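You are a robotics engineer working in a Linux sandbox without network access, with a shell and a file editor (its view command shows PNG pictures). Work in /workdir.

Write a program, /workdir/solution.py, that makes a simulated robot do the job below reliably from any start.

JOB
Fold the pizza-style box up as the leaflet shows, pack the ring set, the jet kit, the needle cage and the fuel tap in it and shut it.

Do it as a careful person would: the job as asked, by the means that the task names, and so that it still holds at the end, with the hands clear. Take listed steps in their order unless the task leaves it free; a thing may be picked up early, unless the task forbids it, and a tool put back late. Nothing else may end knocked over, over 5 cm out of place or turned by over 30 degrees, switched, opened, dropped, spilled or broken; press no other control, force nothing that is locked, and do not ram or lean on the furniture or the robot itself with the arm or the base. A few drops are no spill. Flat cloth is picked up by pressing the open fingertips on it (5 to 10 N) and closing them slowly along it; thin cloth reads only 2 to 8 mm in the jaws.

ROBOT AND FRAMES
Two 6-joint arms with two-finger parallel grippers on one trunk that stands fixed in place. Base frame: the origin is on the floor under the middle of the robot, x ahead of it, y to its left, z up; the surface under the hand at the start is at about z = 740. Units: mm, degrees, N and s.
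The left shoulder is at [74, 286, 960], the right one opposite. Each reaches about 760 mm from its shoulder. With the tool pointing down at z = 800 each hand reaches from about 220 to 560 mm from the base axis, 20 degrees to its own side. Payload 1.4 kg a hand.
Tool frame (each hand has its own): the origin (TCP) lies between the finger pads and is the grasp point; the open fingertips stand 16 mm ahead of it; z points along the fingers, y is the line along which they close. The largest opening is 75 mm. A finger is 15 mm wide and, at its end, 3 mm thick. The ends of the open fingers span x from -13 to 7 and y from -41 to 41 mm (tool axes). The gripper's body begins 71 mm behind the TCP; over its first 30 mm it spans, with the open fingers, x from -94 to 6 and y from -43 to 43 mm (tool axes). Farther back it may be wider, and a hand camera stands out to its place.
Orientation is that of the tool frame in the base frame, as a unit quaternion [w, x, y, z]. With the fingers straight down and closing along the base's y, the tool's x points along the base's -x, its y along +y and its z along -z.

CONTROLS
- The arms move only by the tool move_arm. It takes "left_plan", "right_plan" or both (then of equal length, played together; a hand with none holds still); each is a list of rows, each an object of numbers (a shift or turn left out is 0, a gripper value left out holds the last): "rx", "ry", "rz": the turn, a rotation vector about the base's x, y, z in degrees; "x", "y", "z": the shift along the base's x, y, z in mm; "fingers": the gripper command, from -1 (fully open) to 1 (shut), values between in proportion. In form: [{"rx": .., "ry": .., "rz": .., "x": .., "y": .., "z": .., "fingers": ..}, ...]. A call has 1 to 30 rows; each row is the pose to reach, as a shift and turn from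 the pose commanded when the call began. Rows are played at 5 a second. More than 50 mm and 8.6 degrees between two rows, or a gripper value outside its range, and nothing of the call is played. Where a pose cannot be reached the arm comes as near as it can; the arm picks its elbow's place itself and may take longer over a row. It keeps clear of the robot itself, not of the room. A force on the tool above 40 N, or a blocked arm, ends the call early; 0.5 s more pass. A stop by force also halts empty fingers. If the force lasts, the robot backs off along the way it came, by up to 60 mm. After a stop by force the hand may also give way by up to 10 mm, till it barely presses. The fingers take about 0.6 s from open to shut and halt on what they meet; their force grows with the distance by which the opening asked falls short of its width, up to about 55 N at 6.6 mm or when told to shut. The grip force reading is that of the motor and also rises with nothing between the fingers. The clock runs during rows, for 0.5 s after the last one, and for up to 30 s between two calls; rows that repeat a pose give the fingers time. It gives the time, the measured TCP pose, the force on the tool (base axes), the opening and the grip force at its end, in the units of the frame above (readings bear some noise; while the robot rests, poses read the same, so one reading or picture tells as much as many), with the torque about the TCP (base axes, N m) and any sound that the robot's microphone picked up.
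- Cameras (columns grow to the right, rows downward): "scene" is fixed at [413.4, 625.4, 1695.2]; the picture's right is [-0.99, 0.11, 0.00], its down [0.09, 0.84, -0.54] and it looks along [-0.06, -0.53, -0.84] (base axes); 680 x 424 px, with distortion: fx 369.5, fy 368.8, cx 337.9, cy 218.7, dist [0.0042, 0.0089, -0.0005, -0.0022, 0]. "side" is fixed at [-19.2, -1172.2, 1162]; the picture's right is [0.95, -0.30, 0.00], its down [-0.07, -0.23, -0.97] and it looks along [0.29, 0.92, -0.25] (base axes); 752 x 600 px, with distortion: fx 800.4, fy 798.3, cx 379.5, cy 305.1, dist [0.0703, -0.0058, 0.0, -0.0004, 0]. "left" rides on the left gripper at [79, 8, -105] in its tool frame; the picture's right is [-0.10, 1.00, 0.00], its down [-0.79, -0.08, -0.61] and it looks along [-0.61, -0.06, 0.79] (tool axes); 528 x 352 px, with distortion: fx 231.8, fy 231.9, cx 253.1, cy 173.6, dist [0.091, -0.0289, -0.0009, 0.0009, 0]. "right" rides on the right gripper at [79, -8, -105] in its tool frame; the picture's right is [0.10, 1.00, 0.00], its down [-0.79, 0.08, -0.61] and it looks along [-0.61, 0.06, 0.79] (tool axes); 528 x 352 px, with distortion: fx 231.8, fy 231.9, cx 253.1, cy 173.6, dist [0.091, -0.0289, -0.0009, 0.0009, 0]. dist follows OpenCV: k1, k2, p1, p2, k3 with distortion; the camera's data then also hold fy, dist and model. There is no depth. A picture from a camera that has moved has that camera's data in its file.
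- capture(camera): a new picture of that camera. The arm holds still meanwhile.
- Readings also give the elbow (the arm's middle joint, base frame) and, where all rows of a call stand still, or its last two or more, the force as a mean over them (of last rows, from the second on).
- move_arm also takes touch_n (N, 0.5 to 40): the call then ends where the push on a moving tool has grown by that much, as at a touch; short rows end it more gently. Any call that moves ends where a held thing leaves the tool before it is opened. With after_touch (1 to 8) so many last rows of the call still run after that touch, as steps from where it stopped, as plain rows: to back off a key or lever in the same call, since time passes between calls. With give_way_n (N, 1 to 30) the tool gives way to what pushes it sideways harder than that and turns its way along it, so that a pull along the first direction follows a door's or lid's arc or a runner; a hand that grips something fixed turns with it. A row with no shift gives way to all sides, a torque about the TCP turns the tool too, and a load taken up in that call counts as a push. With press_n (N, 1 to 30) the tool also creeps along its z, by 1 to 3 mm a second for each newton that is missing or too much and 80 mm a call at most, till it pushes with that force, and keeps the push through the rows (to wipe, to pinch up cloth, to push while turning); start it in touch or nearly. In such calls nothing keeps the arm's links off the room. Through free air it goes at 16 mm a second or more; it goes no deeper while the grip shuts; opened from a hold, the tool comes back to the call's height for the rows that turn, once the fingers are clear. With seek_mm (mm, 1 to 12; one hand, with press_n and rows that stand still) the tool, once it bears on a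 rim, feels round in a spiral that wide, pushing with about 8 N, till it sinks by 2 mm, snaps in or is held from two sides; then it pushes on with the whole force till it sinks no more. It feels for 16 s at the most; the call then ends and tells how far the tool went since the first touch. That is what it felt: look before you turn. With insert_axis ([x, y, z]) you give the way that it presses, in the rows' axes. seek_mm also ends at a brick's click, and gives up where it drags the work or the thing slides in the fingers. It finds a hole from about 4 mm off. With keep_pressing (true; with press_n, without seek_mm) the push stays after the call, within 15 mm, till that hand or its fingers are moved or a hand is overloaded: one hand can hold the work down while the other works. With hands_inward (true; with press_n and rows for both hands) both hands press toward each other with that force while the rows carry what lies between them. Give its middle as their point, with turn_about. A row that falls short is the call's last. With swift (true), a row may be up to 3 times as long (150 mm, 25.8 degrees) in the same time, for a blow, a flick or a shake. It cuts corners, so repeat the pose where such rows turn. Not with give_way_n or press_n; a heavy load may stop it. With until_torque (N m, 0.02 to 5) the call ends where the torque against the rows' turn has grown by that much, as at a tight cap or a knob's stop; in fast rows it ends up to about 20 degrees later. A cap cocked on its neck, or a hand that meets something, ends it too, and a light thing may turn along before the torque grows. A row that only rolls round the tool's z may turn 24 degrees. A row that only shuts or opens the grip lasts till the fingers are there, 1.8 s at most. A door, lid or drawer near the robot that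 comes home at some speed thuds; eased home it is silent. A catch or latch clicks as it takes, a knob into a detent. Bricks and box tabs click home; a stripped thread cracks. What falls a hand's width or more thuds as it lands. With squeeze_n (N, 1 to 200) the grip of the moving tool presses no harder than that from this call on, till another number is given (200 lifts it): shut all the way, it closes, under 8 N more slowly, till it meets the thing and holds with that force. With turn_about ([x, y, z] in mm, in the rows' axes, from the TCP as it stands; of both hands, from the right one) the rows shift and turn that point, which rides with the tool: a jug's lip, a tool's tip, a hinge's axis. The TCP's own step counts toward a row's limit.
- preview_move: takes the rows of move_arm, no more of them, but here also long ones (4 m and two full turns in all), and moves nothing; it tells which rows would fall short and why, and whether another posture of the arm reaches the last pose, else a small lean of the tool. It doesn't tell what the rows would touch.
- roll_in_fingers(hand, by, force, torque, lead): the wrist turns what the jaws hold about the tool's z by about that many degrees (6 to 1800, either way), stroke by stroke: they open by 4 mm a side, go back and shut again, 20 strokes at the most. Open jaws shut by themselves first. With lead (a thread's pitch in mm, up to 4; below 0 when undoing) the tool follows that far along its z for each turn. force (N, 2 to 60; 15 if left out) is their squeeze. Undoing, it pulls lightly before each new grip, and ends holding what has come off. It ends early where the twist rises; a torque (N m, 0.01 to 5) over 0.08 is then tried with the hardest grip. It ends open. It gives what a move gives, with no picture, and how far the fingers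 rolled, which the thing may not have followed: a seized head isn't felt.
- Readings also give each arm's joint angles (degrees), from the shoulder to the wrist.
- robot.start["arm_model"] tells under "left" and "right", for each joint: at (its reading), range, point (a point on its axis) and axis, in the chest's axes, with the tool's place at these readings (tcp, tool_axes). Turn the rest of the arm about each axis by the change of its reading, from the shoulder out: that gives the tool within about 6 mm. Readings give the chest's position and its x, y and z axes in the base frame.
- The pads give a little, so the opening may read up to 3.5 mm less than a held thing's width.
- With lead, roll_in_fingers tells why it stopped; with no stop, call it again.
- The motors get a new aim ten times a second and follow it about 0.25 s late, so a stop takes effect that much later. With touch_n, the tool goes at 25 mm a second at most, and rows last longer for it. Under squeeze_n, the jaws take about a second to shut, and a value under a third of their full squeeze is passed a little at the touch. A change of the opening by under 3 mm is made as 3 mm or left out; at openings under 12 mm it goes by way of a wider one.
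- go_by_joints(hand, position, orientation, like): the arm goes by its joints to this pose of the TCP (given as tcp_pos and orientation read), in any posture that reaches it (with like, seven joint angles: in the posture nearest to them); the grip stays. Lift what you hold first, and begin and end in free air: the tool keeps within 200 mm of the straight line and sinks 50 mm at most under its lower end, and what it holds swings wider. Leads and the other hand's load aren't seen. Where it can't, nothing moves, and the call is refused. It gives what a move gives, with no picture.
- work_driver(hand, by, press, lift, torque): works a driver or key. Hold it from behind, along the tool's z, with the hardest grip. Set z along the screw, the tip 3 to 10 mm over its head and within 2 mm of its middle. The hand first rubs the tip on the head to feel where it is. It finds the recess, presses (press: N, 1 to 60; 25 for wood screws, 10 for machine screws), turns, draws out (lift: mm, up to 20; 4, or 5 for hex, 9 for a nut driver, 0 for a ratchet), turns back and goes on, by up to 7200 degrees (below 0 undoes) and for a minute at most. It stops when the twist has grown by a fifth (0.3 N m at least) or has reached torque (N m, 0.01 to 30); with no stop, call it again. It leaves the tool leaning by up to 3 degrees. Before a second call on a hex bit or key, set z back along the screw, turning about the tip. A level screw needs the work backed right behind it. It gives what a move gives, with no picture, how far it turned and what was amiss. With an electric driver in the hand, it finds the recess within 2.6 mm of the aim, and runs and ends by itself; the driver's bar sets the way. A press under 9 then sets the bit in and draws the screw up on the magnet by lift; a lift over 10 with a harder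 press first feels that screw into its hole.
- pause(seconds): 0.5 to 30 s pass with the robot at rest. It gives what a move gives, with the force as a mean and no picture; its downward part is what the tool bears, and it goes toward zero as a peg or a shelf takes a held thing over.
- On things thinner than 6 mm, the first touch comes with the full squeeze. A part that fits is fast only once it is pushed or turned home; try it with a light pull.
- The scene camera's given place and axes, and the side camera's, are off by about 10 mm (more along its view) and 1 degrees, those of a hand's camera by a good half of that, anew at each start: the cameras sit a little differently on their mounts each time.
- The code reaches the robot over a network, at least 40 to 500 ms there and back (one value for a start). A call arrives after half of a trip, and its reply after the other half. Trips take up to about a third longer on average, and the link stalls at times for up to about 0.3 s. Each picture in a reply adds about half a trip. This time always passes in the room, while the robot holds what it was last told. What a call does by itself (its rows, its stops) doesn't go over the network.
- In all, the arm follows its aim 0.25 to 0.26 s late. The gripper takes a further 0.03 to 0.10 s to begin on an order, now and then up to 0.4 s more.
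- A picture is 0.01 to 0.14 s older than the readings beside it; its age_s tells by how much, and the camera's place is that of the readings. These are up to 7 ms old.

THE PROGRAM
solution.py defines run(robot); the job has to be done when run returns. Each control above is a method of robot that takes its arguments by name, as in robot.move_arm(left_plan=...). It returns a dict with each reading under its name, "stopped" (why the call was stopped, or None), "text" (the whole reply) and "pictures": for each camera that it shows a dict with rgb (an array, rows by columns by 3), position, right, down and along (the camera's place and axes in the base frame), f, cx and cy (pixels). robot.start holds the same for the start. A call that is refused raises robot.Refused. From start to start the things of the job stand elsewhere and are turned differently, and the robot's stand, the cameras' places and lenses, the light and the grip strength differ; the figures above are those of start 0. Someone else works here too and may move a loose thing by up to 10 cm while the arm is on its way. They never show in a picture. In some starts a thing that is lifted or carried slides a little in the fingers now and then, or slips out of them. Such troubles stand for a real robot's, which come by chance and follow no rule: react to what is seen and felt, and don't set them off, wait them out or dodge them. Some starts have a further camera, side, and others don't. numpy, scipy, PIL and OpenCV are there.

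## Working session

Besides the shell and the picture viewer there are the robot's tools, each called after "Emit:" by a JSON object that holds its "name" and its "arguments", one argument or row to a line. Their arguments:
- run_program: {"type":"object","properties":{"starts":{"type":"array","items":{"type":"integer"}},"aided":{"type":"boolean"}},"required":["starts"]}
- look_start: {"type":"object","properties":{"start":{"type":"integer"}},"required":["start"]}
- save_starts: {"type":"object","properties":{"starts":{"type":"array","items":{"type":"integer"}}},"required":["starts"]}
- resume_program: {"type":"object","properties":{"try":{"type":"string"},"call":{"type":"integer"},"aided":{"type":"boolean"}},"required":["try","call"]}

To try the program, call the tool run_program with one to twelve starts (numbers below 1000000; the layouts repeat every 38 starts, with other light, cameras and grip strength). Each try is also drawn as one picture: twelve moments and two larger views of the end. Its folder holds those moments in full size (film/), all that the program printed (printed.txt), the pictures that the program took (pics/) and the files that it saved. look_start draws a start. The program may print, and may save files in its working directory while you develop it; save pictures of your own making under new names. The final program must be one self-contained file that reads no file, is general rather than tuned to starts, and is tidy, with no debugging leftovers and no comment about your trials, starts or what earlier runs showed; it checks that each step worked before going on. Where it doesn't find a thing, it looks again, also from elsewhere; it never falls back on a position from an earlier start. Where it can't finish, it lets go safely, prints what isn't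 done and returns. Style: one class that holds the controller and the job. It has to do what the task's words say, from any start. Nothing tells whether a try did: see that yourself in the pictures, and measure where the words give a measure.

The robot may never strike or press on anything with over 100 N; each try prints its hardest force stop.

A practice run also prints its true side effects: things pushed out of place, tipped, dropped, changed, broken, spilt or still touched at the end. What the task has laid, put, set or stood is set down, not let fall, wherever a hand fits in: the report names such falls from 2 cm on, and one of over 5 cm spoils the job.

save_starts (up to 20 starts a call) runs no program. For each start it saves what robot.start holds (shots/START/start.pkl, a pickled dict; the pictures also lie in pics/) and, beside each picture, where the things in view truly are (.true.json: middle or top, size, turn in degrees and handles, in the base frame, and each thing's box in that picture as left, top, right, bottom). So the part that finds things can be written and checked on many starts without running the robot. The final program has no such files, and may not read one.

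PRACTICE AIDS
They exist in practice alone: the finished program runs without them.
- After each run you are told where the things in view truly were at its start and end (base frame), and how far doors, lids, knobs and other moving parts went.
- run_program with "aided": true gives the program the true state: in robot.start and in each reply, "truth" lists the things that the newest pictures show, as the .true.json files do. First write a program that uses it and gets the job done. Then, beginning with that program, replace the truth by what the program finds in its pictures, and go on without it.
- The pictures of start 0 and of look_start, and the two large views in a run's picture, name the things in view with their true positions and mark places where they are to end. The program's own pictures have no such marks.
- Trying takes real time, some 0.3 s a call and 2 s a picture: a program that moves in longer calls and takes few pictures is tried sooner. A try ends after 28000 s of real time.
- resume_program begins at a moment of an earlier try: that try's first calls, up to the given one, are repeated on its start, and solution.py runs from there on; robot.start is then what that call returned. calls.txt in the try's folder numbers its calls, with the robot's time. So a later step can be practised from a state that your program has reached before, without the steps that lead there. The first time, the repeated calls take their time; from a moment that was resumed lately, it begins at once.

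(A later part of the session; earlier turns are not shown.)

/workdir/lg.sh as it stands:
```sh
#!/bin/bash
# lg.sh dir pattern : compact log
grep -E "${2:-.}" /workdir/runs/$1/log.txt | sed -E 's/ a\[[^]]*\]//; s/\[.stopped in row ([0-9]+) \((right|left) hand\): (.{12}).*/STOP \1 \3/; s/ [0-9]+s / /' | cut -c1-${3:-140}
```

```bash
cd /workdir; for n in 78 106 41 43 44 47 51 76 80 86 91; do echo == $n; ./lg.sh 077_start$n " roll_over" 110 | awk '{split($0,a,"e\\["); split(a[2],b," "); z=b[3]+0; if (z>12) print}' | head -12; done
```

```text
== 78
178 roll_over r:[-55 -73 74] e[1 9 35] F[-2 -4 23] w25/0 D54 | RS=74 RFE=103 WT=14 IW=62
180 roll_over r:[-55 -74 71] e[1 8 33] F[-1 -3 21] w25/1 D51 | RS=77 RFE=96 WT=12 IW=74
182 roll_over r:[-56 -75 68] e[0 7 30] F[0 -2 21] w25/0 D48 | RS=79 WT=11 IW=85
184 roll_over r:[-56 -75 68] e[0 7 29] F[-2 -3 21] w26/0 D48 | WT=10 IW=87
186 roll_over r:[-56 -74 68] e[0 8 29] F[-1 -3 21] w25/0 D48 | RS=79 RFE=93 FW=91 WT=10 IW=87
188 roll_over r:[-56 -74 68] e[0 8 29] F[-2 -2 21] w25/0 D48 | RS=79 RFE=93 FW=91 WT=10 IW=87
190 roll_over r:[-56 -73 68] e[0 9 30] F[-4 -3 20] w25/0 D49 | RS=79 RFE=94 FW=91 WT=10 IW=86
192 roll_over r:[-57 -73 68] e[0 9 29] F[-2 -2 20] w25/0 D48 | RS=79 RFE=93 FW=91 WT=10 IW=87
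194 roll_over r:[-57 -73 68] e[-1 9 29] F[-1 -3 21] w25/0 D49 | RS=79 RFE=94 FW=91 WT=10 IW=86
196 roll_over r:[-57 -73 68] e[0 9 30] F[-3 -3 20] w25/0 D49 | RS=79 RFE=94 FW=91 WT=9 IW=86
207 roll_over r:[-47 -78 73] e[0 4 35] F[-3 -5 26] w24/0 D52 | RS=75 RFE=102 WT=10 IW=73
209 roll_over r:[-47 -78 67] e[0 4 29] F[-3 -4 24] w26/1 D46 | RS=79 WT=10 IW=87
== 106
179 roll_over r:[-55 -75 77] e[1 7 39] F[-3 -4 30] w24/0 D54 | RS=74 RFE=106 WT=12 IW=68
181 roll_over r:[-54 -75 75] e[1 7 37] F[-2 -4 28] w25/0 D52 | RS=77 RFE=100 IW=76
183 roll_over r:[-53 -75 70] e[2 7 32] F[-3 -3 26] w26/6 D47 | RS=80 IW=95
185 roll_over r:[-53 -76 66] e[2 6 28] F[-1 -2 23] w26/2 D43 | RS=81 FW=90 WT=9 IW=104
187 roll_over r:[-54 -76 69] e[2 7 31] F[-1 -1 31] w26/3 D46 | RS=81 RFE=92 FW=90 IW=101
== 41
146 roll_over r:[-44 -76 73] e[3 6 35] F[-2 -4 27] w25/0 D53 | RS=76 RFE=100 WT=13 IW=71
148 roll_over r:[-44 -78 65] e[3 4 27] F[-2 -3 22] w25/4 D45 | IW=94
150 roll_over r:[-45 -77 67] e[3 5 29] F[-2 -3 24] w26/4 D46 | RS=80 RFE=95 FW=91 WT=9 IW=92
152 roll_over r:[-45 -76 67] e[2 6 29] F[-3 -3 23] w26/10 D46 | RS=81 RFE=100 FW=91 IW=92
154 roll_over r:[-46 -77 67] e[2 5 29] F[-3 -3 24] w26/8 D46 | RS=81 RFE=100 FW=91 IW=92
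== 43
199 roll_over r:[-46 -79 75] e[1 3 37] F[-3 -5 28] w25/0 D54 | RS=76 RFE=101 IW=71 ['head pan, tilt: [3.6, 66.
201 roll_over r:[-46 -80 68] e[1 2 30] F[-3 -3 22] w26/7 D47 | RS=79 WT=8 IW=94 ['head pan, tilt: [3.6, 66.3]'
203 roll_over r:[-46 -80 67] e[2 2 29] F[-3 -3 23] w26/7 D45 | RS=80 RFE=91 IW=96 ['head pan, tilt: [3.6, 66.3
205 roll_over r:[-45 -80 68] e[2 2 30] F[-3 -3 23] w27/13 D47 | RS=80 RFE=96 FW=91 WT=6 IW=95 ['head pan, tilt
== 44
178 roll_over r:[-53 -77 76] e[2 5 38] F[-2 -4 30] w25/0 D53 | RS=77 RFE=101 IW=72
180 roll_over r:[-52 -78 68] e[3 4 30] F[-3 -3 25] w26/5 D46 | RS=80 IW=96
186 roll_over r:[-54 -79 57] e[1 3 19] F[-3 -3 20] w26/11 D34 | RS=83 RFE=91 FW=90 WT=19 IW=111
== 47
166 roll_over r:[-53 -78 76] e[2 4 38] F[-4 -5 29] w25/0 D53 | RS=74 RFE=106 WT=12 IW=68
168 roll_over r:[-53 -78 74] e[2 4 36] F[-2 -5 30] w25/0 D51 | RS=77 RFE=102 IW=76
170 roll_over r:[-52 -79 71] e[3 3 33] F[-3 -3 27] w26/6 D48 | RS=80 WT=8 IW=91
172 roll_over r:[-52 -79 67] e[3 3 30] F[-4 -3 25] w26/5 D44 | RS=80 RFE=91 IW=99
== 51
164 roll_over r:[-56 -75 77] e[-1 7 39] F[-1 -3 29] w25/0 D55 | RS=74 RFE=104 WT=13 IW=67
166 roll_over r:[-56 -75 73] e[0 7 36] F[-4 -3 27] w25/0 D52 | RS=78 IW=80
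168 roll_over r:[-55 -75 70] e[0 7 32] F[-5 -2 24] w27/7 D48 | RS=80 RFE=94 FW=91 WT=8 IW=90
170 roll_over r:[-55 -75 70] e[0 7 32] F[-4 -3 26] w26/9 D48 | RS=80 RFE=97 FW=91 IW=90
172 roll_over r:[-55 -75 69] e[0 7 32] F[-4 -3 25] w26/8 D48 | RS=80 RFE=96 FW=91 IW=91
174 roll_over r:[-55 -75 68] e[1 8 30] F[-4 -3 23] w28/14 D46 | RS=83 RFE=107 FW=91 WT=10
== 76
170 roll_over r:[-56 -80 76] e[-1 3 39] F[-3 -4 30] w25/0 D55 | RS=76 RFE=102 IW=73
172 roll_over r:[-56 -81 70] e[0 1 32] F[-3 -4 25] w26/6 D48 | RS=80 WT=8 IW=95
174 roll_over r:[-55 -82 69] e[1 0 31] F[-3 -4 24] w26/3 D47 | RS=80 RFE=91 WT=9 IW=97
== 80
149 roll_over r:[-54 -75 77] e[1 7 39] F[-2 -4 28] w25/0 D55 | RS=76 RFE=102 WT=12 IW=70
151 roll_over r:[-53 -76 69] e[2 6 31] F[-3 -3 16] w26/6 D47 | RS=80 RFE=92 WT=7 IW=97
153 roll_over r:[-53 -75 71] e[3 7 33] F[-3 -4 26] w27/8 D49 | RS=80 RFE=96 FW=91 IW=92
== 86
162 roll_over r:[-54 -74 79] e[1 8 41] F[-3 -5 31] w25/0 D56 | RS=73 RFE=106 WT=12 IW=67
164 roll_over r:[-54 -74 76] e[1 8 39] F[-3 -4 31] w25/0 D53 | RS=76 RFE=102 WT=10 IW=74
166 roll_over r:[-53 -73 73] e[2 9 35] F[-2 -3 28] w27/10 D50 | RS=79 RFE=98 FW=91 IW=86
168 roll_over r:[-52 -73 72] e[3 9 35] F[-2 -3 28] w27/10 D50 | RS=80 RFE=94 FW=91 WT=7 IW=93
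== 91
167 roll_over r:[-47 -75 72] e[1 7 35] F[-4 -3 26] w25/0 D53 | RS=76 RFE=100 IW=75
169 roll_over r:[-47 -76 66] e[1 6 28] F[-4 -2 22] w26/7 D47 | RS=79 IW=94
171 roll_over r:[-46 -78 63] e[1 4 25] F[-4 -2 22] w26/5 D44 | 450 -115 -2 RS=81 FW=90 IW=102
173 roll_over r:[-47 -75 65] e[1 7 28] F[-5 -4 23] w28/14 D47 | RS=82 RFE=103 FW=91 IW=94
```

```bash
cd /workdir; for n in 91 51 78; do echo == $n; ./lg.sh 077_start$n "." 170 | grep -B2 -A3 LOST | cut -c1-170; done; cat /tmp/dry.txt | wc -l
```

```text
== 91
choose reach the right lid wing 26 17.6 left -1 0 30 40
320 travel l:[77 210 39] e[1 3 4] F[0 0 3] w75/0 D16 | 439 105 -3 RW=30
321 look l 0.34 LOST d [0. 0. 0.] boxerr [-25. 13. 1.] RW~52(30) |
322 travel l:[-194 97 258] e[-1 -2 0] F[6 0 3] w75/0 D7 |
323 travel r:[-168 -384 260] e[-3 -2 0] F[-1 0 -4] w32/0 D7 |
325 look l 0.73 d [3. 0. 1.] boxerr [-25. 12. 2.] |
--
choose reach the right lid wing 26 17.3 left -1 0 0 40
326 travel l:[77 238 38] e[1 0 3] F[1 -1 4] w75/0 D16 | RW=28
327 look l 0.37 LOST d [0. 0. 0.] boxerr [-24. 13. 2.] RW~51(27) |
328 travel l:[-189 98 258] e[2 -1 -1] F[5 0 3] w75/0 D9 |
329 travel r:[-166 -379 260] e[1 2 -1] F[-5 -2 -3] w32/0 D6 |
331 look l 0.71 d [-2. -0. 1.] boxerr [-24. 13. 2.] |
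--
choose reach the right lid wing 25 17.3 left -1 0 0 40
332 travel l:[80 241 35] e[2 3 0] F[-1 -1 4] w75/0 D13 | 441 105 -3 t9
333 look l 0.22 LOST d [0. 0. 0.] boxerr [-24. 16. 1.] RW~47(26) | t9
334 travel l:[-197 93 259] e[-3 -1 0] F[6 0 3] w75/0 D5 |
335 travel r:[-161 -386 262] e[2 -1 1] F[5 1 3] w32/0 D7 |
337 look l 0.75 d [0. 4. -0.] boxerr [-24. 15. 1.] |
--
choose reach the right lid wing 25 17.3 left -1 0 0 40
338 travel l:[80 240 39] e[-1 3 4] F[-1 -2 3] w75/0 D16 | t3
339 look l 0.25 LOST d [0. 0. 0.] boxerr [-21. 13. 0.] RW~43(26) | t3
340 travel l:[-194 96 256] e[1 -3 -2] F[5 0 2] w75/0 D9 |
341 travel r:[-166 -380 260] e[1 1 -1] F[-1 -1 1] w32/0 D5 |
343 look l 0.77 d [2. 3. -0.] boxerr [-22. 12. 1.] |
== 51
133 hold_down l:[-1 22 17] e[-1 2 -2] F[-1 1 17] w0/40 D62 |
134 travel r:[2 -232 31] e[2 0 -2] F[-6 3 5] w0/39 D7 |
135 look r 0.43 LOST d [0. 0. 0.] boxerr [4. 7. 1.] WT~8(2) IW~29(35) |
136 let_go l:[3 18 61] e[2 -2 2] F[1 1 -2] w0/41 D14 |
137 travel l:[-78 279 255] e[0 1 2] F[3 -4 3] w0/41 D8 |
138 travel r:[-154 -190 258] e[-4 -2 2] F[4 -2 2] w0/40 D3 |
== 78
choose reach the right lid wing 27 17.3 left -1 0 0 40
338 travel l:[66 241 35] e[-1 4 0] F[-1 0 2] w74/0 D10 | RW=50
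339 look l 0.30 LOST d [0. 0. 0.] boxerr [-9. -2. -2.] RW~67(51) |
340 travel l:[-150 119 260] e[-1 -1 0] F[6 0 2] w74/0 D6 | 389 84 -3
341 travel r:[-120 -357 264] e[-1 -3 2] F[0 -1 -4] w32/0 D7 |
343 look l 0.71 d [5. 1. 0.] boxerr [-9. -4. -1.] |
--
choose reach the right lid wing 26 17.3 left -1 0 0 40
344 travel l:[66 239 37] e[-2 2 2] F[0 -1 4] w74/0 D13 | RW=39
345 look l 0.26 LOST d [0. 0. 0.] boxerr [-9. -3. -1.] RW~66(39) |
346 travel l:[-145 120 260] e[-1 0 0] F[5 0 2] w74/0 D6 |
347 travel r:[-116 -350 261] e[4 2 -2] F[1 -1 4] w32/0 D6 |
349 look l 0.74 d [-1. -1. 1.] boxerr [-9. -3. -1.] |
4
```

```bash
cd /workdir; cat src/d_look.py
```

```text
    # ------------------------------------------------------------ looking

    def capture(self, camera):
        return self.robot.capture(camera=camera)["pictures"][camera]

    def camera(self, hand):
        """A hand camera's true axes and place, and the axis and the pivot (none for a shift) of each of its errors."""
        p, R, places, axes = self.arm(hand)
        return R @ self.mount[hand][0], p + R @ self.mount[hand][1], [*zip(axes, places), *((a, None) for a in np.eye(3))]

    def panels(self):
        """The panels' axes and shifts in the base frame."""
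        (origin, axes), (Rs, shifts) = self.box(), frames(self.angles())
        return axes @ Rs, origin + shifts @ axes.T

    def hidden(self, name, pic):
        """Where the hands and the arms stand in a picture."""
        R, c, _ = self.camera(name)
        mask = own_hand_mask(pic, self.mount[name], self.width(name))
        for hand in (h for h in HANDS if h != name):
            p, tool, places, _ = self.arm(hand)
            points = hand_points(self.width(hand)) @ tool.T + p
            cube = np.array(list(product((-45, 45), repeat=3)))
            for lump in (points[:48], points[48:], *(np.vstack([a + cube, b + cube]) for a, b in zip(places[1:4], places[2:5]))):
                lump = lump[((lump - c) @ R)[:, 2] > 15]
                if len(lump) > 2:
                    cv2.fillConvexPoly(mask, cv2.convexHull(project(pic, lump, R, c).clip(-3000, 3000).astype(np.int32)), 1)
        return cv2.dilate(mask, np.ones((3, 3), np.uint8)).astype(np.float32)

    def match_edges(self, hand, pic, layers, span):
        """Seeks each edge that should show within span pixels of its place.

        Against the table it shows by its colour; elsewhere as a step of light, a groove or the dashes of cut flutes."""
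        (R, c, _), (axes, shifts), (warmth, light, mask, _) = self.camera(hand), self.panels(), layers
        Rs, ts = axes[EDGE_PANEL], shifts[EDGE_PANEL]
        way = np.einsum("nij,nj->ni", Rs[:, :, :2], EDGE_WAY)
        outward, points = np.cross(way, Rs[:, :, 2]), np.einsum("nij,nj->ni", Rs, np.insert(EDGE_AT, 2, CARD / 2, 1)) + ts
        u, depth = project(pic, points, R, c), (points - c) @ R
        due = (depth[:, 2] > 20) & (np.hypot(depth[:, 0], depth[:, 1]) < 1.5 * depth[:, 2]) & within(u, (3, vec(*mask.shape[::-1]) - 4))
        due = np.flatnonzero(due & (sample(mask, u[:, None])[:, 0] < 0.5))
        if not len(due):
            return due, points[due], u[due], u[due], due, 0
        Rs, way, outward, points, u, panel, kind = (a[due] for a in (Rs, way, outward, points, u, EDGE_PANEL, EDGE_KIND))
        from_above, cut_shows = ((c - points) * Rs[:, :, 2]).sum(1) > 0, (((c - points) * outward).sum(1) > 0) & (kind != GROOVE)
        near = Rs[:, :, 2] * (from_above[:, None] - 0.5) * CARD
        along = project(pic, points + way, R, c) - u + 1e-9
        normal = unit(along)[:, ::-1] * (-1, 1)
        scale, thick = (((project(pic, points + step, R, c) - u) * normal).sum(1) for step in (outward, near))
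        normal, thick, scale = normal * np.sign(scale)[:, None], abs(thick), abs(scale)
        far = np.where(cut_shows[:, None], -near, near)
        hits, shares = cast(axes, shifts, c, np.vstack([points + near + outward * (cut_shows - 0.5 - 1.5 * (kind == GROOVE))[:, None],
                                                        points + far + outward * np.maximum(2.5, 2 / np.maximum(scale, 0.1))[:, None]]))
        ground = c + (points - c) * ((TABLE - c[2]) / np.minimum(points[:, 2:] - c[2], -1))
        alone, bent, raised = hits[len(u):] < 0, np.r_[0, self.state[24:]][panel], points[:, 2] > TABLE + 8
        dashed = (kind == CUT) & cut_shows & (thick > 0.7) & raised & (abs(EDGE_WAY[due, 1]) > 0.5)
        rim = (kind != GROOVE) & alone & (scale >= 0.2) & (ground[:, :2] > self.table + 5).all(1)
        step = raised & ~alone & ~dashed & ((kind == CUT) | (panel == NAMES.index("wall top")))
        step = np.where(kind == GROOVE, from_above & (bent > 35) & (bent < 100), step) & (scale >= 0.2)
        groove = (kind == GROOVE) & from_above & (bent <= 35) & (scale > 0.3) & (span <= 8)
        u = project(pic, points + far, R, c)
        at, values = np.arange(-span, span + 0.1, 0.5), np.zeros((len(u), 4 * span + 1))
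        pixels = u[:, None] + normal[:, None] * at[:, None]

        def strip(image, these, aside, steps):
            """An image's values so far aside of these edges' trial places and so many mm along them."""
            line = (pixels + (normal * np.reshape(aside, (-1, 1)))[:, None])[these]
            return sample(image, line[:, :, None] + along[these, None, None] * np.reshape(steps, (-1, 1)))

        if rim.any():
            drop = (strip(warmth, rim, -1, (-2, 0, 2)) - strip(warmth, rim, 1, (-2, 0, 2))).mean(2)
            values[rim] = np.minimum(np.where(cut_shows[rim, None], drop[..., 1], drop[..., 0]) / 12, 6)
        if step.any():
            values[step] = abs((strip(light, step, -1, (-3, -1, 1, 3)) - strip(light, step, 1, (-3, -1, 1, 3))).mean(2)) / 0.11
        if groove.any():
            sides, middle = (np.mean([strip(light, groove, s * np.maximum(3 * scale, 2), (-4, -2, 0, 2, 4)) for s in ss], (0, 3)) for ss in ((-1, 1), (-0.3, 0, 0.3)))
            values[groove] = (sides - middle) / 0.025
        if dashed.any():
            inner, middle, outer = (strip(light, dashed, s * (0.8 * thick + 1) - thick, range(-6, 7)) for s in (-1, 0, 1))
            values[dashed] += (np.clip(np.minimum(inner, outer) - middle, 0, 1).mean(2) + abs(middle[..., 2:] - middle[..., :-2]).mean(2)) / 0.135
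        offset, height = peaks(values * (sample(mask, pixels) < 0.5), at, span)
        trust = np.select([rim | dashed, step, groove], [1, 0.5, 0.3]) * ((1 - shares[:len(u)]) * np.linalg.norm(points - c, axis=1) < 0.8)
        trust /= np.maximum((np.maximum(1 - cdist(u, u) / 4, 0) * (abs(normal @ normal.T) > 0.9)) @ (trust > 0), 1)
        keep, local = (trust > 0) & (height > 1), np.c_[EDGE_AT[due], CARD * (from_above != cut_shows)]
        return panel[keep], local[keep], (u + normal * offset[:, None])[keep], normal[keep], trust[keep], trust.sum()

    def misfit(self, hand, pic, layers):
        """At how many places of a picture the table shows where the box should, or card where the table should."""
        (R, c, _), (_, _, mask, tones) = self.camera(hand), layers
        points = c + np.insert(grid((-1.1, -0.75), (1.15, 0.62), 0.03).reshape(-1, 2), 2, 1, 1) @ R.T
        u, ground = project(pic, points, R, c), c + (points - c) * ((TABLE - c[2]) / np.minimum(points[:, 2:] - c[2], -0.01))
        shown = within(u, (1, vec(*mask.shape[::-1]) - 2)) & (sample(mask, u[:, None])[:, 0] < 0.5)
        tones, card = sample(tones, u[shown, None])[:, 0], cast(*self.panels(), c, points[shown])[0] >= 0
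        bare = within(ground[shown, :2], (self.table + 15, (self.leaflet[:, 0].min(initial=900) + 60, 500)))
        return np.where(card, within(tones, SHADED_BLUE), within(tones, BROWN) & bare).sum()

    def layers(self, hand, pic):
        """A picture's warmth (once blind to shade on the table, once to shade on the card), its light, where the hands hide it, its hues."""
        (r, g, b), (_, tones, hidden, *_) = np.moveaxis(cv2.GaussianBlur(pic["rgb"].astype(np.float32), (0, 0), 0.6), -1, 0), self.view(hand, pic)
        return np.dstack([1.3 * r - b, 0.82 * r - 1.5 * b]), np.log(r + g + 10), hidden, tones

    def fit(self, hand, pic, layers, spans=(18, 11, 7, 4, 3)):
        """Fits the box's model to a picture, which corrects the box's pose, its angles and the camera's errors.

        Gives how many edge points fit and how many should show."""
        before, prior = self.state.copy(), np.linalg.inv(self.cov)
        for span in spans:
            panel, local, found, normal, trust, due = self.match_edges(hand, pic, layers, span)
            for _ in range(2):
                (R, c, errors), (axes, shifts), (origin, box) = self.camera(hand), self.panels(), self.box()
                points = np.einsum("nij,nj->ni", axes[panel], local) + shifts[panel]
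                u = project(pic, points, R, c)
                miss = ((u - found) * normal).sum(1)
                slope = np.stack([((project(pic, points + e / 10, R, c) - u) * normal).sum(1) * 10 for e in np.eye(3)], 1)
                moment = np.radians(np.cross(points, slope))

                def effect(axis, pivot):
                    return slope @ axis if pivot is None else moment @ axis - np.radians(slope @ np.cross(axis, pivot))

                J = np.zeros((len(miss), len(before)))
                J[:, ERRORS[hand]] = -np.array([effect(*error) for error in errors]).T
                J[:, BOX] = np.c_[slope, np.array([effect(axis, origin) for axis in (box[:, 0], box[:, 1], UP)]).T]
                for i, (_, middle, axis, _) in enumerate(list(PANELS.values())[1:]):
                    J[:, 24 + i] = CARRIED_BY[panel, i] * effect(axes[i + 1] @ (*axis, 0), axes[i + 1] @ (*middle, CARD / 2) + shifts[i + 1])
                weight = trust / (1 + (miss * 5 / span) ** 2) / max(1.2, span / 3) ** 2
                information = J.T @ (J * weight[:, None]) + prior
                self.state = self.state - np.linalg.solve(information, J.T @ (weight * miss) + prior @ (self.state - before))
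                self.state[24:] = np.clip(self.state[24:], -3, 125)
        self.cov = np.linalg.inv((information + information.T) / 2)
        return trust @ np.exp(-(miss / 2) ** 2), due

    def locate(self, hand, pic, guesses=()):
        """Fits a picture, also from other guesses at some angles and at the box's place; gives the share of edges that fit, or 0 if too few do."""
        layers, first, cov = self.layers(hand, pic), self.state, self.cov
        loose = cov + np.diag(np.r_[144, 144, 0, 0, 0, 6, np.zeros(len(first) - 6)])

        def attempt(start, spread, spans, cost):
            self.state, self.cov = start, spread
            good, due = self.fit(hand, pic, layers, spans)
            strain = np.log1p(((self.state - first) ** 2 / (np.diag(cov) + 0.2))[np.r_[PLACE, 24:len(first)]] / 2).sum()
            return good - 0.4 * due - 0.3 * self.misfit(hand, pic, layers) - cost - strain, (self.state, self.cov, good / (due + 5))

        def guessed(guess, shift):
            start, scale, named = first.copy(), np.ones(len(first)), [ANGLE[name] for name in guess]
            start[:2] += shift
            start[named], scale[named] = list(guess.values()), np.minimum(5 / np.sqrt(np.diag(cov)[named]), 1)
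            return attempt(start, loose * np.outer(scale, scale), (26, 13, 6), 0)

        tries = [attempt(first, cov, (18, 11, 7, 4, 3), 0)]
        for enough, starts in ((0.7 + bool(guesses), [(guess, 0) for guess in ({}, *guesses)]),
                               (0.55, [({}, 24 * vec(cos(a), sin(a))) for a in range(0, 360, 60)]),
                               (0.4, [({}, 50 * vec(cos(a), sin(a))) for a in range(0, 360, 36)])):
            if self.choose(tries, "see the box")[2] < enough:
                rough = sorted((guessed(*start) for start in starts), key=lambda pair: -pair[0])
                tries += [attempt(state, loose, (7, 4, 3), 2) for _, (state, *_) in rough[:2]]
        state, spread, share = self.choose(tries, "see the box")
        jumped = np.linalg.norm((state - first)[:2]) > 12 + 4 * np.sqrt(cov[0, 0] + cov[1, 1])
        seen = share > (0.7 if jumped else 0.43)
        self.state, self.cov = (state, spread) if seen else (first, cov)
        self.fitted = share
        return share * seen

    def look(self, hand, guesses=()):
        """Looks at the box; if it isn't about where it should be, seeks it from high over the table and gives False."""
        if self.locate(hand, self.capture(hand), guesses):
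            return True
        self.let_go()
        for stance in STANCES:
            for h in HANDS:
                self.travel(h, stance_joints(h, stance), alone=True)
            if self.regain({h: self.capture(h) for h in HANDS}, guesses):
                return False
        raise Unfinished("find the box")

    def regain(self, pics, guesses):
        """Fits pictures from afar, at the box's last place and where its outline shows; keeps the better fit if it is good."""
        self.doubt(list(ANGLE.values()), [3 * (angle > 10 and not (self.locked and name in FRONT + SIDES)) for name, angle in self.angles().items()])
        last, tries = (self.state, self.cov), []
        for seek in (False, True):
            self.state, self.cov = (part.copy() for part in last)
            if not seek or self.find_box([self.view(*item) for item in pics.items()], range(-48, 49, 4), 160):
                tries.append((sum([self.locate(*item, guesses) for item in pics.items()]), (self.state, self.cov)))
        share, fitted = max(tries, key=lambda pair: pair[0])
        self.state, self.cov = fitted if share > 0.6 else last
        return share > 0.6

    def gauge(self, hand, shares):
        """Measures how far a panel has risen, from a second viewpoint too if the first tells little."""
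        guesses = [{name: a * share for name, share in shares.items()} for a in range(0, 100, 13)]
        named = [ANGLE[name] for name in shares]
        if self.look(hand, guesses) and self.cov[np.ix_(named, named)].sum() > 5 and self.state[named].sum() < 45:
            (p, R), out, obstacles = self.pose(hand), crease(next(iter(shares)), {})[2], [self.obstacles()]
            for aside in (85, 60, -110):
                score, path = self.rate(hand, [(p + out * aside + UP * 25, R)], OPEN, obstacles)
                if score > 3:
                    self.travel(hand, path[0])
                    self.doubt(named, 5)
                    return self.look(hand, guesses)

    def approach(self, hand, p, R, width, later=()):
        """Brings a hand to a pose and looks; False if the box turns out to lie elsewhere."""
        self.travel(hand, self.nearest(hand, p, R), width, later=later)
        return self.look(hand) and np.linalg.norm(self.pose(hand)[0] - p) < 30

    def view(self, hand, pic):
        """A picture's hues less those of the table, where the hands hide it, and its camera."""
        tones, hidden = hues(cv2.GaussianBlur(pic["rgb"], (0, 0), 0.7)), self.hidden(hand, pic)
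        table = (tones[..., 0] < -0.15) & (tones[..., 2] > 4) & (hidden < 0.5)
        if table.sum() > 15000 or hand not in self.blue:
            self.blue[hand] = np.median(tones[table], 0)
        return pic, tones - self.blue[hand], hidden, *self.camera(hand)[:2]

    def find_box(self, views, turns, reach):
        """Seeks the box's outline on the table, at these turns from its last place and within reach of it."""
        step, start, best = 5, self.state[PLACE], (400, None)
        places, shifts = grid((-300, -900), (1100, 900), step), grid((-reach, -reach), (reach, reach), step)
        tops = [top_view(view, places, TABLE) for view in views]
        fields = [(shown & (places > self.table).all(2)) * (2.0 * within(tones, BROWN) - 1) for tones, shown in tops]
        for swing in turns:
            self.state[5], scores = start[2] + swing, 0
            for view, field in zip(views, fields):
                mask, corner = shadow(self.outlines(), view[-1], TABLE, step)
                scores = scores + sample(overlap(field, mask), (corner + shifts - places[0, 0])[..., ::-1] / step)
            if scores.max() > best[0]:
                best = scores.max(), start + (*shifts.reshape(-1, 2)[scores.argmax()], swing)
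        self.state[PLACE] = start if best[1] is None else best[1]
        self.cov[PLACE], self.cov[:, PLACE] = 0, 0
        self.doubt(PLACE, (30, 30, 6))
        return best[1] is not None

    def spread(self, stance):
        """Brings both hands, open, to poses high over the table."""
        paths = {}
        for hand in HANDS:
            q = stance_joints(hand, stance)
            paths[hand] = list(np.linspace(self.aim[hand], q, 2 + int(abs(q - self.aim[hand]).max() / 7))[1:])
        self.play(paths, dict.fromkeys(HANDS, OPEN), dict.fromkeys(HANDS, np.zeros(6)), rest=2, free=True)

    def survey(self):
        """Finds the cameras' mounts, the blank, the table's edges, the leaflet and the parts."""
        views, found, fits = [], False, dict.fromkeys(HANDS, 0.5)
        for stance in STANCES:
            self.spread(stance)
            pics = {hand: self.capture(hand) for hand in HANDS}
            for hand in (h for h in HANDS if fits[h] < 0.75):
                mount, fit = camera_mount(pics[hand], hand, self.width(hand))
                if fit > fits[hand]:
                    self.mount[hand], fits[hand] = mount, fit
            found = found or self.find_box([self.view(hand, pics[hand]) for hand in HANDS], range(-80, 81, 4), 400)
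            for hand in HANDS:
                if found:
                    self.fit(hand, pics[hand], self.layers(hand, pics[hand]), (28, 20, 12, 7, 4, 3))
                views.append(self.view(hand, pics[hand]))
            if found and len(views) > 2:
                self.map_table(views)
                sightings = {name: max((find_part(view, name, self.table) for view in views), key=lambda s: s[1]) for name in PARTS}
                self.parts = {name: place for name, (place, score) in sightings.items() if score > LIKELY}
                if min(score for _, score in sightings.values()) > SURE:
                    break
        if not found:
            raise Unfinished("find the blank")
        self.map_table(views)

    def outlines(self):
        """The panels' outlines in the base frame."""
        return [np.insert(outline, 2, 0, 1) @ R.T + shift for outline, R, shift in zip(OUTLINES, *self.panels())]

    def map_table(self, views):
        places = grid((100, -700), (900, 700), 5)
        seen, free, blank = np.zeros((3, *places.shape[:2]), np.uint8)
        for view in views:
            tones, shown = top_view(view, places, TABLE)
            seen |= shown
            free |= shown & within(tones, BLUE)
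        for outline in self.outlines() + [footprint(name, place, 12) for name, place in self.parts.items()]:
            cv2.fillPoly(blank, [((outline[:, :2] - places[0, 0]) / 5).round().astype(np.int32)[:, ::-1]], 1)
        blank = cv2.dilate(blank, np.ones((3, 3), np.uint8))
        top = cv2.morphologyEx(free, cv2.MORPH_OPEN, np.ones((9, 9), np.uint8))
        near = np.argmax(top.sum(1) > 30)
        self.table = places[near, np.argmax(top[near:near + 70].sum(0) > 15)]
        whole = cv2.morphologyEx(top | blank, cv2.MORPH_CLOSE, np.ones((13, 13), np.uint8))
        inland = (cv2.distanceTransform(whole, cv2.DIST_L2, 5) > 9) & (places[..., 0] > self.table[0] + 42)
        self.room = places[::3, ::3][inland[::3, ::3]]
        other = seen & (1 - (free | blank))
        other &= cv2.dilate(cv2.morphologyEx(other, cv2.MORPH_OPEN, np.ones((13, 19), np.uint8)), np.ones((7, 9), np.uint8))
        other[:near + 45] = 0
        foot = [places[np.argmax(column), j] for j, column in enumerate(other.T) if j % 4 == 0 and column.any()]
        self.leaflet = np.array([(x + 0.45 * h, y, TABLE + h) for x, y in foot if y > self.table[1] for h in range(0, 271, 30)]).reshape(-1, 3)
```

```bash
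cd /workdir; ./lg.sh 077_start91 "." 150 | awk '/MARK turn_back_ears/{p=1} /MARK lift_lid/{p=0} p' | grep -v "hold_down\|let_go" | tail -62; cat src/e_fold.py | sed -n '/def straddle/,$p'
```

```text
327 look l 0.37 LOST d [0. 0. 0.] boxerr [-24. 13. 2.] RW~51(27) |
328 travel l:[-189 98 258] e[2 -1 -1] F[5 0 3] w75/0 D9 |
329 travel r:[-166 -379 260] e[1 2 -1] F[-5 -2 -3] w32/0 D6 |
331 look l 0.71 d [-2. -0. 1.] boxerr [-24. 13. 2.] |
331 look r 0.68 d [4. -5. -1.] boxerr [-22. 14. 1.] |
331 look l 0.72 d [-2. 4. 0.] boxerr [-22. 12. 2.] |
331 look r 0.69 d [4. -4. -1.] boxerr [-22. 15. 1.] |
choose reach the right lid wing 25 17.3 left -1 0 0 40
332 travel l:[80 241 35] e[2 3 0] F[-1 -1 4] w75/0 D13 | 441 105 -3 t9
333 look l 0.22 LOST d [0. 0. 0.] boxerr [-24. 16. 1.] RW~47(26) | t9
334 travel l:[-197 93 259] e[-3 -1 0] F[6 0 3] w75/0 D5 |
335 travel r:[-161 -386 262] e[2 -1 1] F[5 1 3] w32/0 D7 |
337 look l 0.75 d [0. 4. -0.] boxerr [-24. 15. 1.] |
337 look r 0.68 d [-2. 2. 0.] boxerr [-23. 15. 1.] |
337 look l 0.75 d [-4. 1. -0.] boxerr [-22. 12. 2.] |
337 look r 0.72 d [3. -1. -0.] boxerr [-21. 13. 1.] |
choose reach the right lid wing 25 17.3 left -1 0 0 40
338 travel l:[80 240 39] e[-1 3 4] F[-1 -2 3] w75/0 D16 | t3
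339 look l 0.25 LOST d [0. 0. 0.] boxerr [-21. 13. 0.] RW~43(26) | t3
340 travel l:[-194 96 256] e[1 -3 -2] F[5 0 2] w75/0 D9 |
341 travel r:[-166 -380 260] e[1 1 -1] F[-1 -1 1] w32/0 D5 |
343 look l 0.77 d [2. 3. -0.] boxerr [-22. 12. 1.] |
343 look r 0.68 d [-1. -1. -0.] boxerr [-22. 12. 1.] |
343 look l 0.76 d [-3. 10. 0.] boxerr [-22. 10. 1.] |
343 look r 0.69 d [-0. -5. -0.] boxerr [-22. 15. 1.] |
choose reach the right lid wing 25 17.3 left -1 0 0 40
344 travel l:[81 238 32] e[0 0 -3] F[0 -1 3] w75/0 D11 | 439 104 -2 RW=37
345 look l 0.57 d [2. -2. -1.] boxerr [-21. 13. 1.] |
346 fold_flat l:[78 235 15] e[-3 -3 -5] F[5 0 18] w65/0 D67 | RW=42
347 fold_flat l:[40 235 24] e[0 -1 1] F[-3 0 7] w7/15 D0 | 446 104 -1 RW=155 STOP 14 the arm was 
348 ease_off l:[59 237 57] e[-8 0 -15] F[-10 1 1] w75/0 D4 | 448 103 0 RW=82
349 look l 0.59 d [-1. -1. -1.] boxerr [-27. 13. 0.] |
GO right lid wing style (14, -3, 4, (0.18, 0.3)) lean 0 from 40 to 82
choose reach the right lid wing 26 20.3 left -1 0 0 40
350 fold_flat l:[17 234 8] e[-17 -3 -16] F[-2 0 25] w17/0 D138 | RW=169
351 ease_off l:[71 238 75] e[4 0 0] F[-9 -1 0] w75/0 D7 | RW=91
352 look l 0.58 d [-0. -2. -3.] boxerr [-27. 14. 1.] |
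GO right lid wing style (52, -2.4, 0, (0.18, 0.3)) lean 0 from 82 to 93
MARK fold_wings call 352 16:46:59 [447. 103. 0.] LS=89 RS=89 LFE=90 RFE=90 LBE=90 RBE=86 FW=89 WT=90 IW=89 LW=90 RW=91 FL=80
choose move the box 151 40.7 left left side 0 1
353 travel l:[-94 20 91] e[-6 -4 0] F[6 -4 -1] w34/0 D8 |
354 look l 0.81 d [-1. -1. 1.] boxerr [-25. 13. 1.] |
355 take_wall l:[-90 24 55] e[-2 0 0] F[-2 0 3] w34/0 D10 |
357 slide l:[-87 -73 55] e[1 1 2] F[-2 5 7] w2/32 D13 | 441 -5 -9 t1
359 slide l:[-89 23 111] e[0 -1 0] F[-1 0 -3] w30/0 D14 |
360 look l 0.83 d [1. -0. -1.] boxerr [-22. 12. 1.] |
choose reach the lid's flap 1 9.0 left (1, -30, 0)
361 travel l:[-171 373 191] e[0 0 1] F[4 2 3] w30/0 D2 |
362 travel r:[-7 -52 35] e[-7 -4 0] F[1 -1 2] w0/38 D11 |
364 travel l:[-5 320 80] e[-3 1 -2] F[-2 1 4] w34/0 D10 |
365 look l 0.71 d [3. 4. 4.] boxerr [-21. 12. 1.] |
366 take_wall l:[-4 321 47] e[-2 1 0] F[-6 0 2] w34/0 D9 |
368 raise_lid l:[2 144 241] e[5 6 2] F[-4 9 -2] w2/32 D11 | LID=15 FL=62
369 raise_lid l:[-5 283 154] e[-2 5 -2] F[-1 -1 2] w2/31 D8 | LID=4
370 raise_lid l:[-30 281 203] e[2 -1 0] F[-1 -1 -5] w30/0 D13 |
371 look l 0.79 d [3. -3. -0.] boxerr [-20. 12. 0.] |
372 travel l:[0 356 17] e[0 8 -17] F[-10 -8 2] w0/39 D10 | LID=1
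373 get_behind l:[12 310 17] e[12 8 -12] F[-14 -7 3] w0/39 D20 |
374 stand_lid l:[1 82 121] e[1 5 -3] F[2 3 -3] w0/39 D21 | BW=90 LID=15
375 stand_lid l:[11 353 30] e[11 5 -4] F[0 -1 -3] w0/39 D15 | FL=65
377 stand_lid r:[4 -12 152] e[-2 2 -1] F[-7 -5 -1] w0/39 D6 | LID=2
378 look r 0.70 d [-6. 1. -3.] boxerr [-17. 12. 2.] |
    def straddle(self, name, flip, lean, along, start, end, tilt, style):
        """The poses, openings and angles by which one finger folds a panel while the other stands on the card inside its crease."""
        middle, axis, out, up = crease(name, self.angles())
        strip, length, _ = STRADDLE[name]

        def edge(a, reach=length):
            b = 0.2 * a
            return vec(strip * cos(b) + reach * cos(a) + 1.5 * sin(a), strip * sin(b) + reach * sin(a) - 1.5 * cos(a) - 1.5)

        inner, first = (style[0], style[1]) if edge(start)[1] < 8 else (52, 0)
        inner = min(inner, OPEN - 5.5 - edge(start)[0])
        steps, inner = [(first, min(OPEN, inner + edge(start)[0] + (5.5 if first else OPEN)), inner, start)], inner - 3
        overlap, reach = min(22, (edge(start) + (inner, 0)) @ (-sin(first), cos(first))), None
        for a in np.linspace(start, end, 2 + int((end - start) / (6 if first else 8))):
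            at = edge(a, reach or length) + (inner, 0)
            phi = atan(at[1], at[0])
            if a > tilt + 92 and start < 50:
                break
            if reach is None:
                phi = min(phi - np.degrees(np.arcsin(min(1, overlap / np.linalg.norm(at)))), first + a - start) if a < 90 else tilt
                if phi > tilt + 2 and start < 32:
                    break
                phi = min(phi, tilt, first + a - start)
                if a > phi + 90:
                    reach = length - at @ (-sin(phi), cos(phi)) / sin(a - phi)
                    at = edge(a, reach) + (inner, 0)
            steps.append((phi, at @ (cos(phi), sin(phi)), inner, a))
        poses = []
        for phi, width, inner, _ in steps:
            closing, pointing = -flip * (out * cos(phi) + up * sin(phi)), out * sin(phi) - up * cos(phi)
            R = np.c_[np.cross(closing, pointing), closing, pointing] @ ry(lean)
            tip = fingertip(R, -up, width, flip) * (1, 0, 1) + (0, flip * width / 2, 0)
            poses.append((middle + axis * along - out * inner + up * (CARD / 2 + 3 * max(0, sin(phi))) - R @ tip, R))
        return poses, [step[1] for step in steps], [step[-1] for step in steps]

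    def fold_flat(self, name, goal, station, goes=12):
        """Folds a panel that hangs on a flat one, in as many goes as it takes till it stays at the goal angle."""
        shares = {name: 0.2, "inner wall": 0.8} if name == "wall top" else {name: 1}
        end, moved = (goal + 9 * len(shares)) / 0.6, [n for n in NAMES if name in lineage(n)]
        for go in range(goes + 1):
            start, style = sum(self.angles()[n] for n in shares), STYLES[go % len(STYLES)]
            if start > goal - 4:
                return
            if go == goes:
                raise Unfinished(f"fold the {name}")
            if max(self.angles()[side] for side in SIDES) > 55 and (start < 55 or name not in SIDES or self.state[0] < 345):
                self.slide(station, 2.5)
            options, obstacles = [], {}
            for hand, flip, lean, along in product(HANDS, (-1, 1), (-20, -10, 0, 10, 20, 35), STRADDLE[name][2]):
                for tilt in (40, 33, 26):
                    poses, widths, angles = self.straddle(name, flip, lean, along, start, end, tilt, style)
                    picks = 0, len(poses) // 2, -1
                    for a in (angles[i] for i in picks if angles[i] not in obstacles):
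                        obstacles[a] = self.obstacles({n: a * share for n, share in shares.items()}, moved)
                    score, path = self.rate(hand, [poses[i] for i in picks], [widths[i] for i in picks], [obstacles[angles[i]] for i in picks], PRESS)
                    if score > 0:
                        away = abs(path[0] - self.aim[hand]).max()
                        options.append((min(score, 8) + tilt / 3 - abs(lean) / 6 - abs(along) / 100 - min(away, 40) / 10, (hand, flip, lean, along, tilt)))
                        break
            hand, flip, lean, along, tilt = self.choose(options, f"reach the {name}")
            self.let_go()
            poses, widths, _ = self.straddle(name, flip, lean, along, start, end, tilt, style)
            p, R = poses[0]
            if np.linalg.norm(self.pose(hand)[0] - p - UP * 20) > 55 or start < 12 or np.linalg.norm(turn_of(self.pose(hand)[1] @ R.T)) > 8:
                if not self.approach(hand, p + UP * 16, R, widths[0], [self.solve(hand, *poses[-1])[0]]):
                    continue
            start = sum(self.angles()[n] for n in shares)
            poses, widths, angles = self.straddle(name, flip, lean, along, start, end, tilt, style)
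            tip, flat = fingertip(R, -UP) * (1, 0, 1), start < 12
            down, loads = self.lead_in(hand, *self.landing(poses[0], tip + (0, flip * (widths[0] / 7 if flat else 30), 0), 16, 16))
            press = [np.r_[-UP * PRESS, tip + (0, flip * w / 2, 0)] for w in widths[1:]]
            if start < 50:
                inward = np.r_[-crease(name, {})[2] * style[2] * flat, 0, 0, 0]
                self.follow(hand, down + [poses[1]] * 2, [widths[0]] * len(down) + [widths[1] - 2], loads + [loads[-1] + inward], rest=0)
                first = [np.r_[-UP * PRESS, tip + (0, flip * widths[1] * y, 0)] + inward for y in (style[3] if flat else (0.45, 0.45))]
                self.follow(hand, [poses[1]] * len(first) + poses[2:], 0, first + [load + inward for load in press[1:]], rest=0, squeeze_n=16)
            else:
                self.follow(hand, down + poses[1:2] + poses[1:], [OPEN] * len(down) + [w - 2 for w in widths[1:2] * 2 + widths[1:]],
                            loads + press[:1] + press, rest=2)
            rest = max(start, 0.6 * angles[-1] - 9 * len(shares))
            p, R = self.straddle(name, flip, lean, along, rest, max(end, rest + 10), tilt, style)[0][0]
            self.ease_off(hand, flip, tip, (p + UP * (16 + 40 * sin(rest)), R))
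            self.doubt(PLACE, (5, 5, 1.5))
            for n, share in shares.items():
                self.expect(n, rest * share, 4 + 8 * share)
            self.gauge(hand, shares)
            self.note("GO", name, "style", style, "lean", lean, "from", round(start), "to", round(sum(self.angles()[n] for n in shares)))

    def ease_off(self, hand, flip, tip, goal):
        """Lets a folded panel spring back while one finger still holds the card down, and then lifts the hand."""
        for _ in range(4):
            (p, R), width = self.pose(hand), self.width(hand)
            opening = np.linspace(width, OPEN, 2 + int(max(0, OPEN - width) / 11))
            back = [(p + R @ (0, flip * (width - w) / 2, 0), R) for w in (*opening, OPEN)]
            press = [np.r_[-UP * 8, tip + (0, flip * w / 2, 0)] for w in (*opening, OPEN)]
            lifted = back[-1][0] + UP * 20, back[-1][1]
            if self.follow(hand, back + [lifted] + self.line(lifted, goal, 40), [width + 1, width + 4, *opening[1:] + 3],
                           press + [np.zeros(6)], free=True, squeeze_n=200):
                return
        raise Unfinished("take the hand off the box")

    def lead_in(self, hand, poses, loads):
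        """Puts the way from where the hand is before these poses and loads."""
        here, (p, R) = self.pose(hand, self.aim[hand]), poses[0]
        if here[0][2] - p[2] < 12:
            return poses, loads
        lead = [(vec(*p[:2], here[0][2] - 5), R)]
        lead += self.line(lead[0], (p + UP * 6, R), 16)
        return lead + poses, [np.zeros(6)] * len(lead) + loads
```

```bash
cd /workdir; ./lg.sh 077_start91 "." 150 | awk '/^30[5-9] /{p=1} /^328 /{p=0} p' | head -50; python3 - <<'E'
import cv2,numpy as np
ims=[cv2.imread(f'runs/077_start91/look{n}.jpg') for n in (321,333,339,345)]
cv2.imwrite('v/m.png',np.vstack([np.hstack(ims[:2]),np.hstack(ims[2:])]))
E
```

```text
305 look l 0.65 d [34. 1. 1.] boxerr [-19. 9. 1.] RW~12(16) |
GO right lid wing style (14, -3, 4, (0.18, 0.3)) lean 0 from 0 to 12
choose reach the right lid wing 25 20.4 left -1 0 0 40
306 travel l:[91 235 33] e[1 -2 -1] F[8 0 -2] w75/0 D10 |
307 look l 0.65 d [0. -0. -1.] boxerr [-20. 10. 2.] RW~12(16) |
308 fold_flat l:[89 235 12] e[0 -3 -6] F[7 -1 17] w66/10 D61 | 412 105 -3
309 fold_flat l:[60 235 29] e[0 -1 1] F[-1 -1 6] w33/0 D0 | RW=98 STOP 14 the arm was 
310 ease_off l:[78 237 49] e[-4 0 -12] F[-9 2 1] w75/0 D4 | 400 102 0 RW=49
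311 look l 0.60 d [20. -8. -4.] boxerr [-25. 17. 2.] |
GO right lid wing style (52, -2.4, 0, (0.18, 0.3)) lean 0 from 12 to 52
choose move the box 160 40.5 left left side 0 1
312 travel l:[-90 26 90] e[-2 1 -1] F[5 -4 -1] w34/0 D6 |
313 look l 0.82 d [-0. 2. 2.] boxerr [-25. 13. 2.] |
314 take_wall l:[-87 22 55] e[1 -2 0] F[-1 -1 3] w34/0 D9 |
316 slide l:[-47 31 55] e[-6 0 1] F[-2 1 3] w2/32 D9 | 440 107 -4
318 slide l:[-86 19 113] e[1 -4 3] F[1 1 -4] w30/0 D8 |
319 look l 0.84 d [0. 2. 0.] boxerr [-26. 11. 2.] |
choose reach the right lid wing 26 17.6 left -1 0 30 40
320 travel l:[77 210 39] e[1 3 4] F[0 0 3] w75/0 D16 | 439 105 -3 RW=30
321 look l 0.34 LOST d [0. 0. 0.] boxerr [-25. 13. 1.] RW~52(30) |
322 travel l:[-194 97 258] e[-1 -2 0] F[6 0 3] w75/0 D7 |
323 travel r:[-168 -384 260] e[-3 -2 0] F[-1 0 -4] w32/0 D7 |
325 look l 0.73 d [3. 0. 1.] boxerr [-25. 12. 2.] |
325 look r 0.66 d [1. 1. 2.] boxerr [-24. 14. 2.] |
325 look l 0.74 d [-17. 2. 1.] boxerr [-25. 12. 2.] |
325 look r 0.65 d [3. -0. 2.] boxerr [-25. 14. 2.] |
choose reach the right lid wing 26 17.3 left -1 0 0 40
326 travel l:[77 238 38] e[1 0 3] F[1 -1 4] w75/0 D16 | RW=28
327 look l 0.37 LOST d [0. 0. 0.] boxerr [-24. 13. 2.] RW~51(27) |
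```

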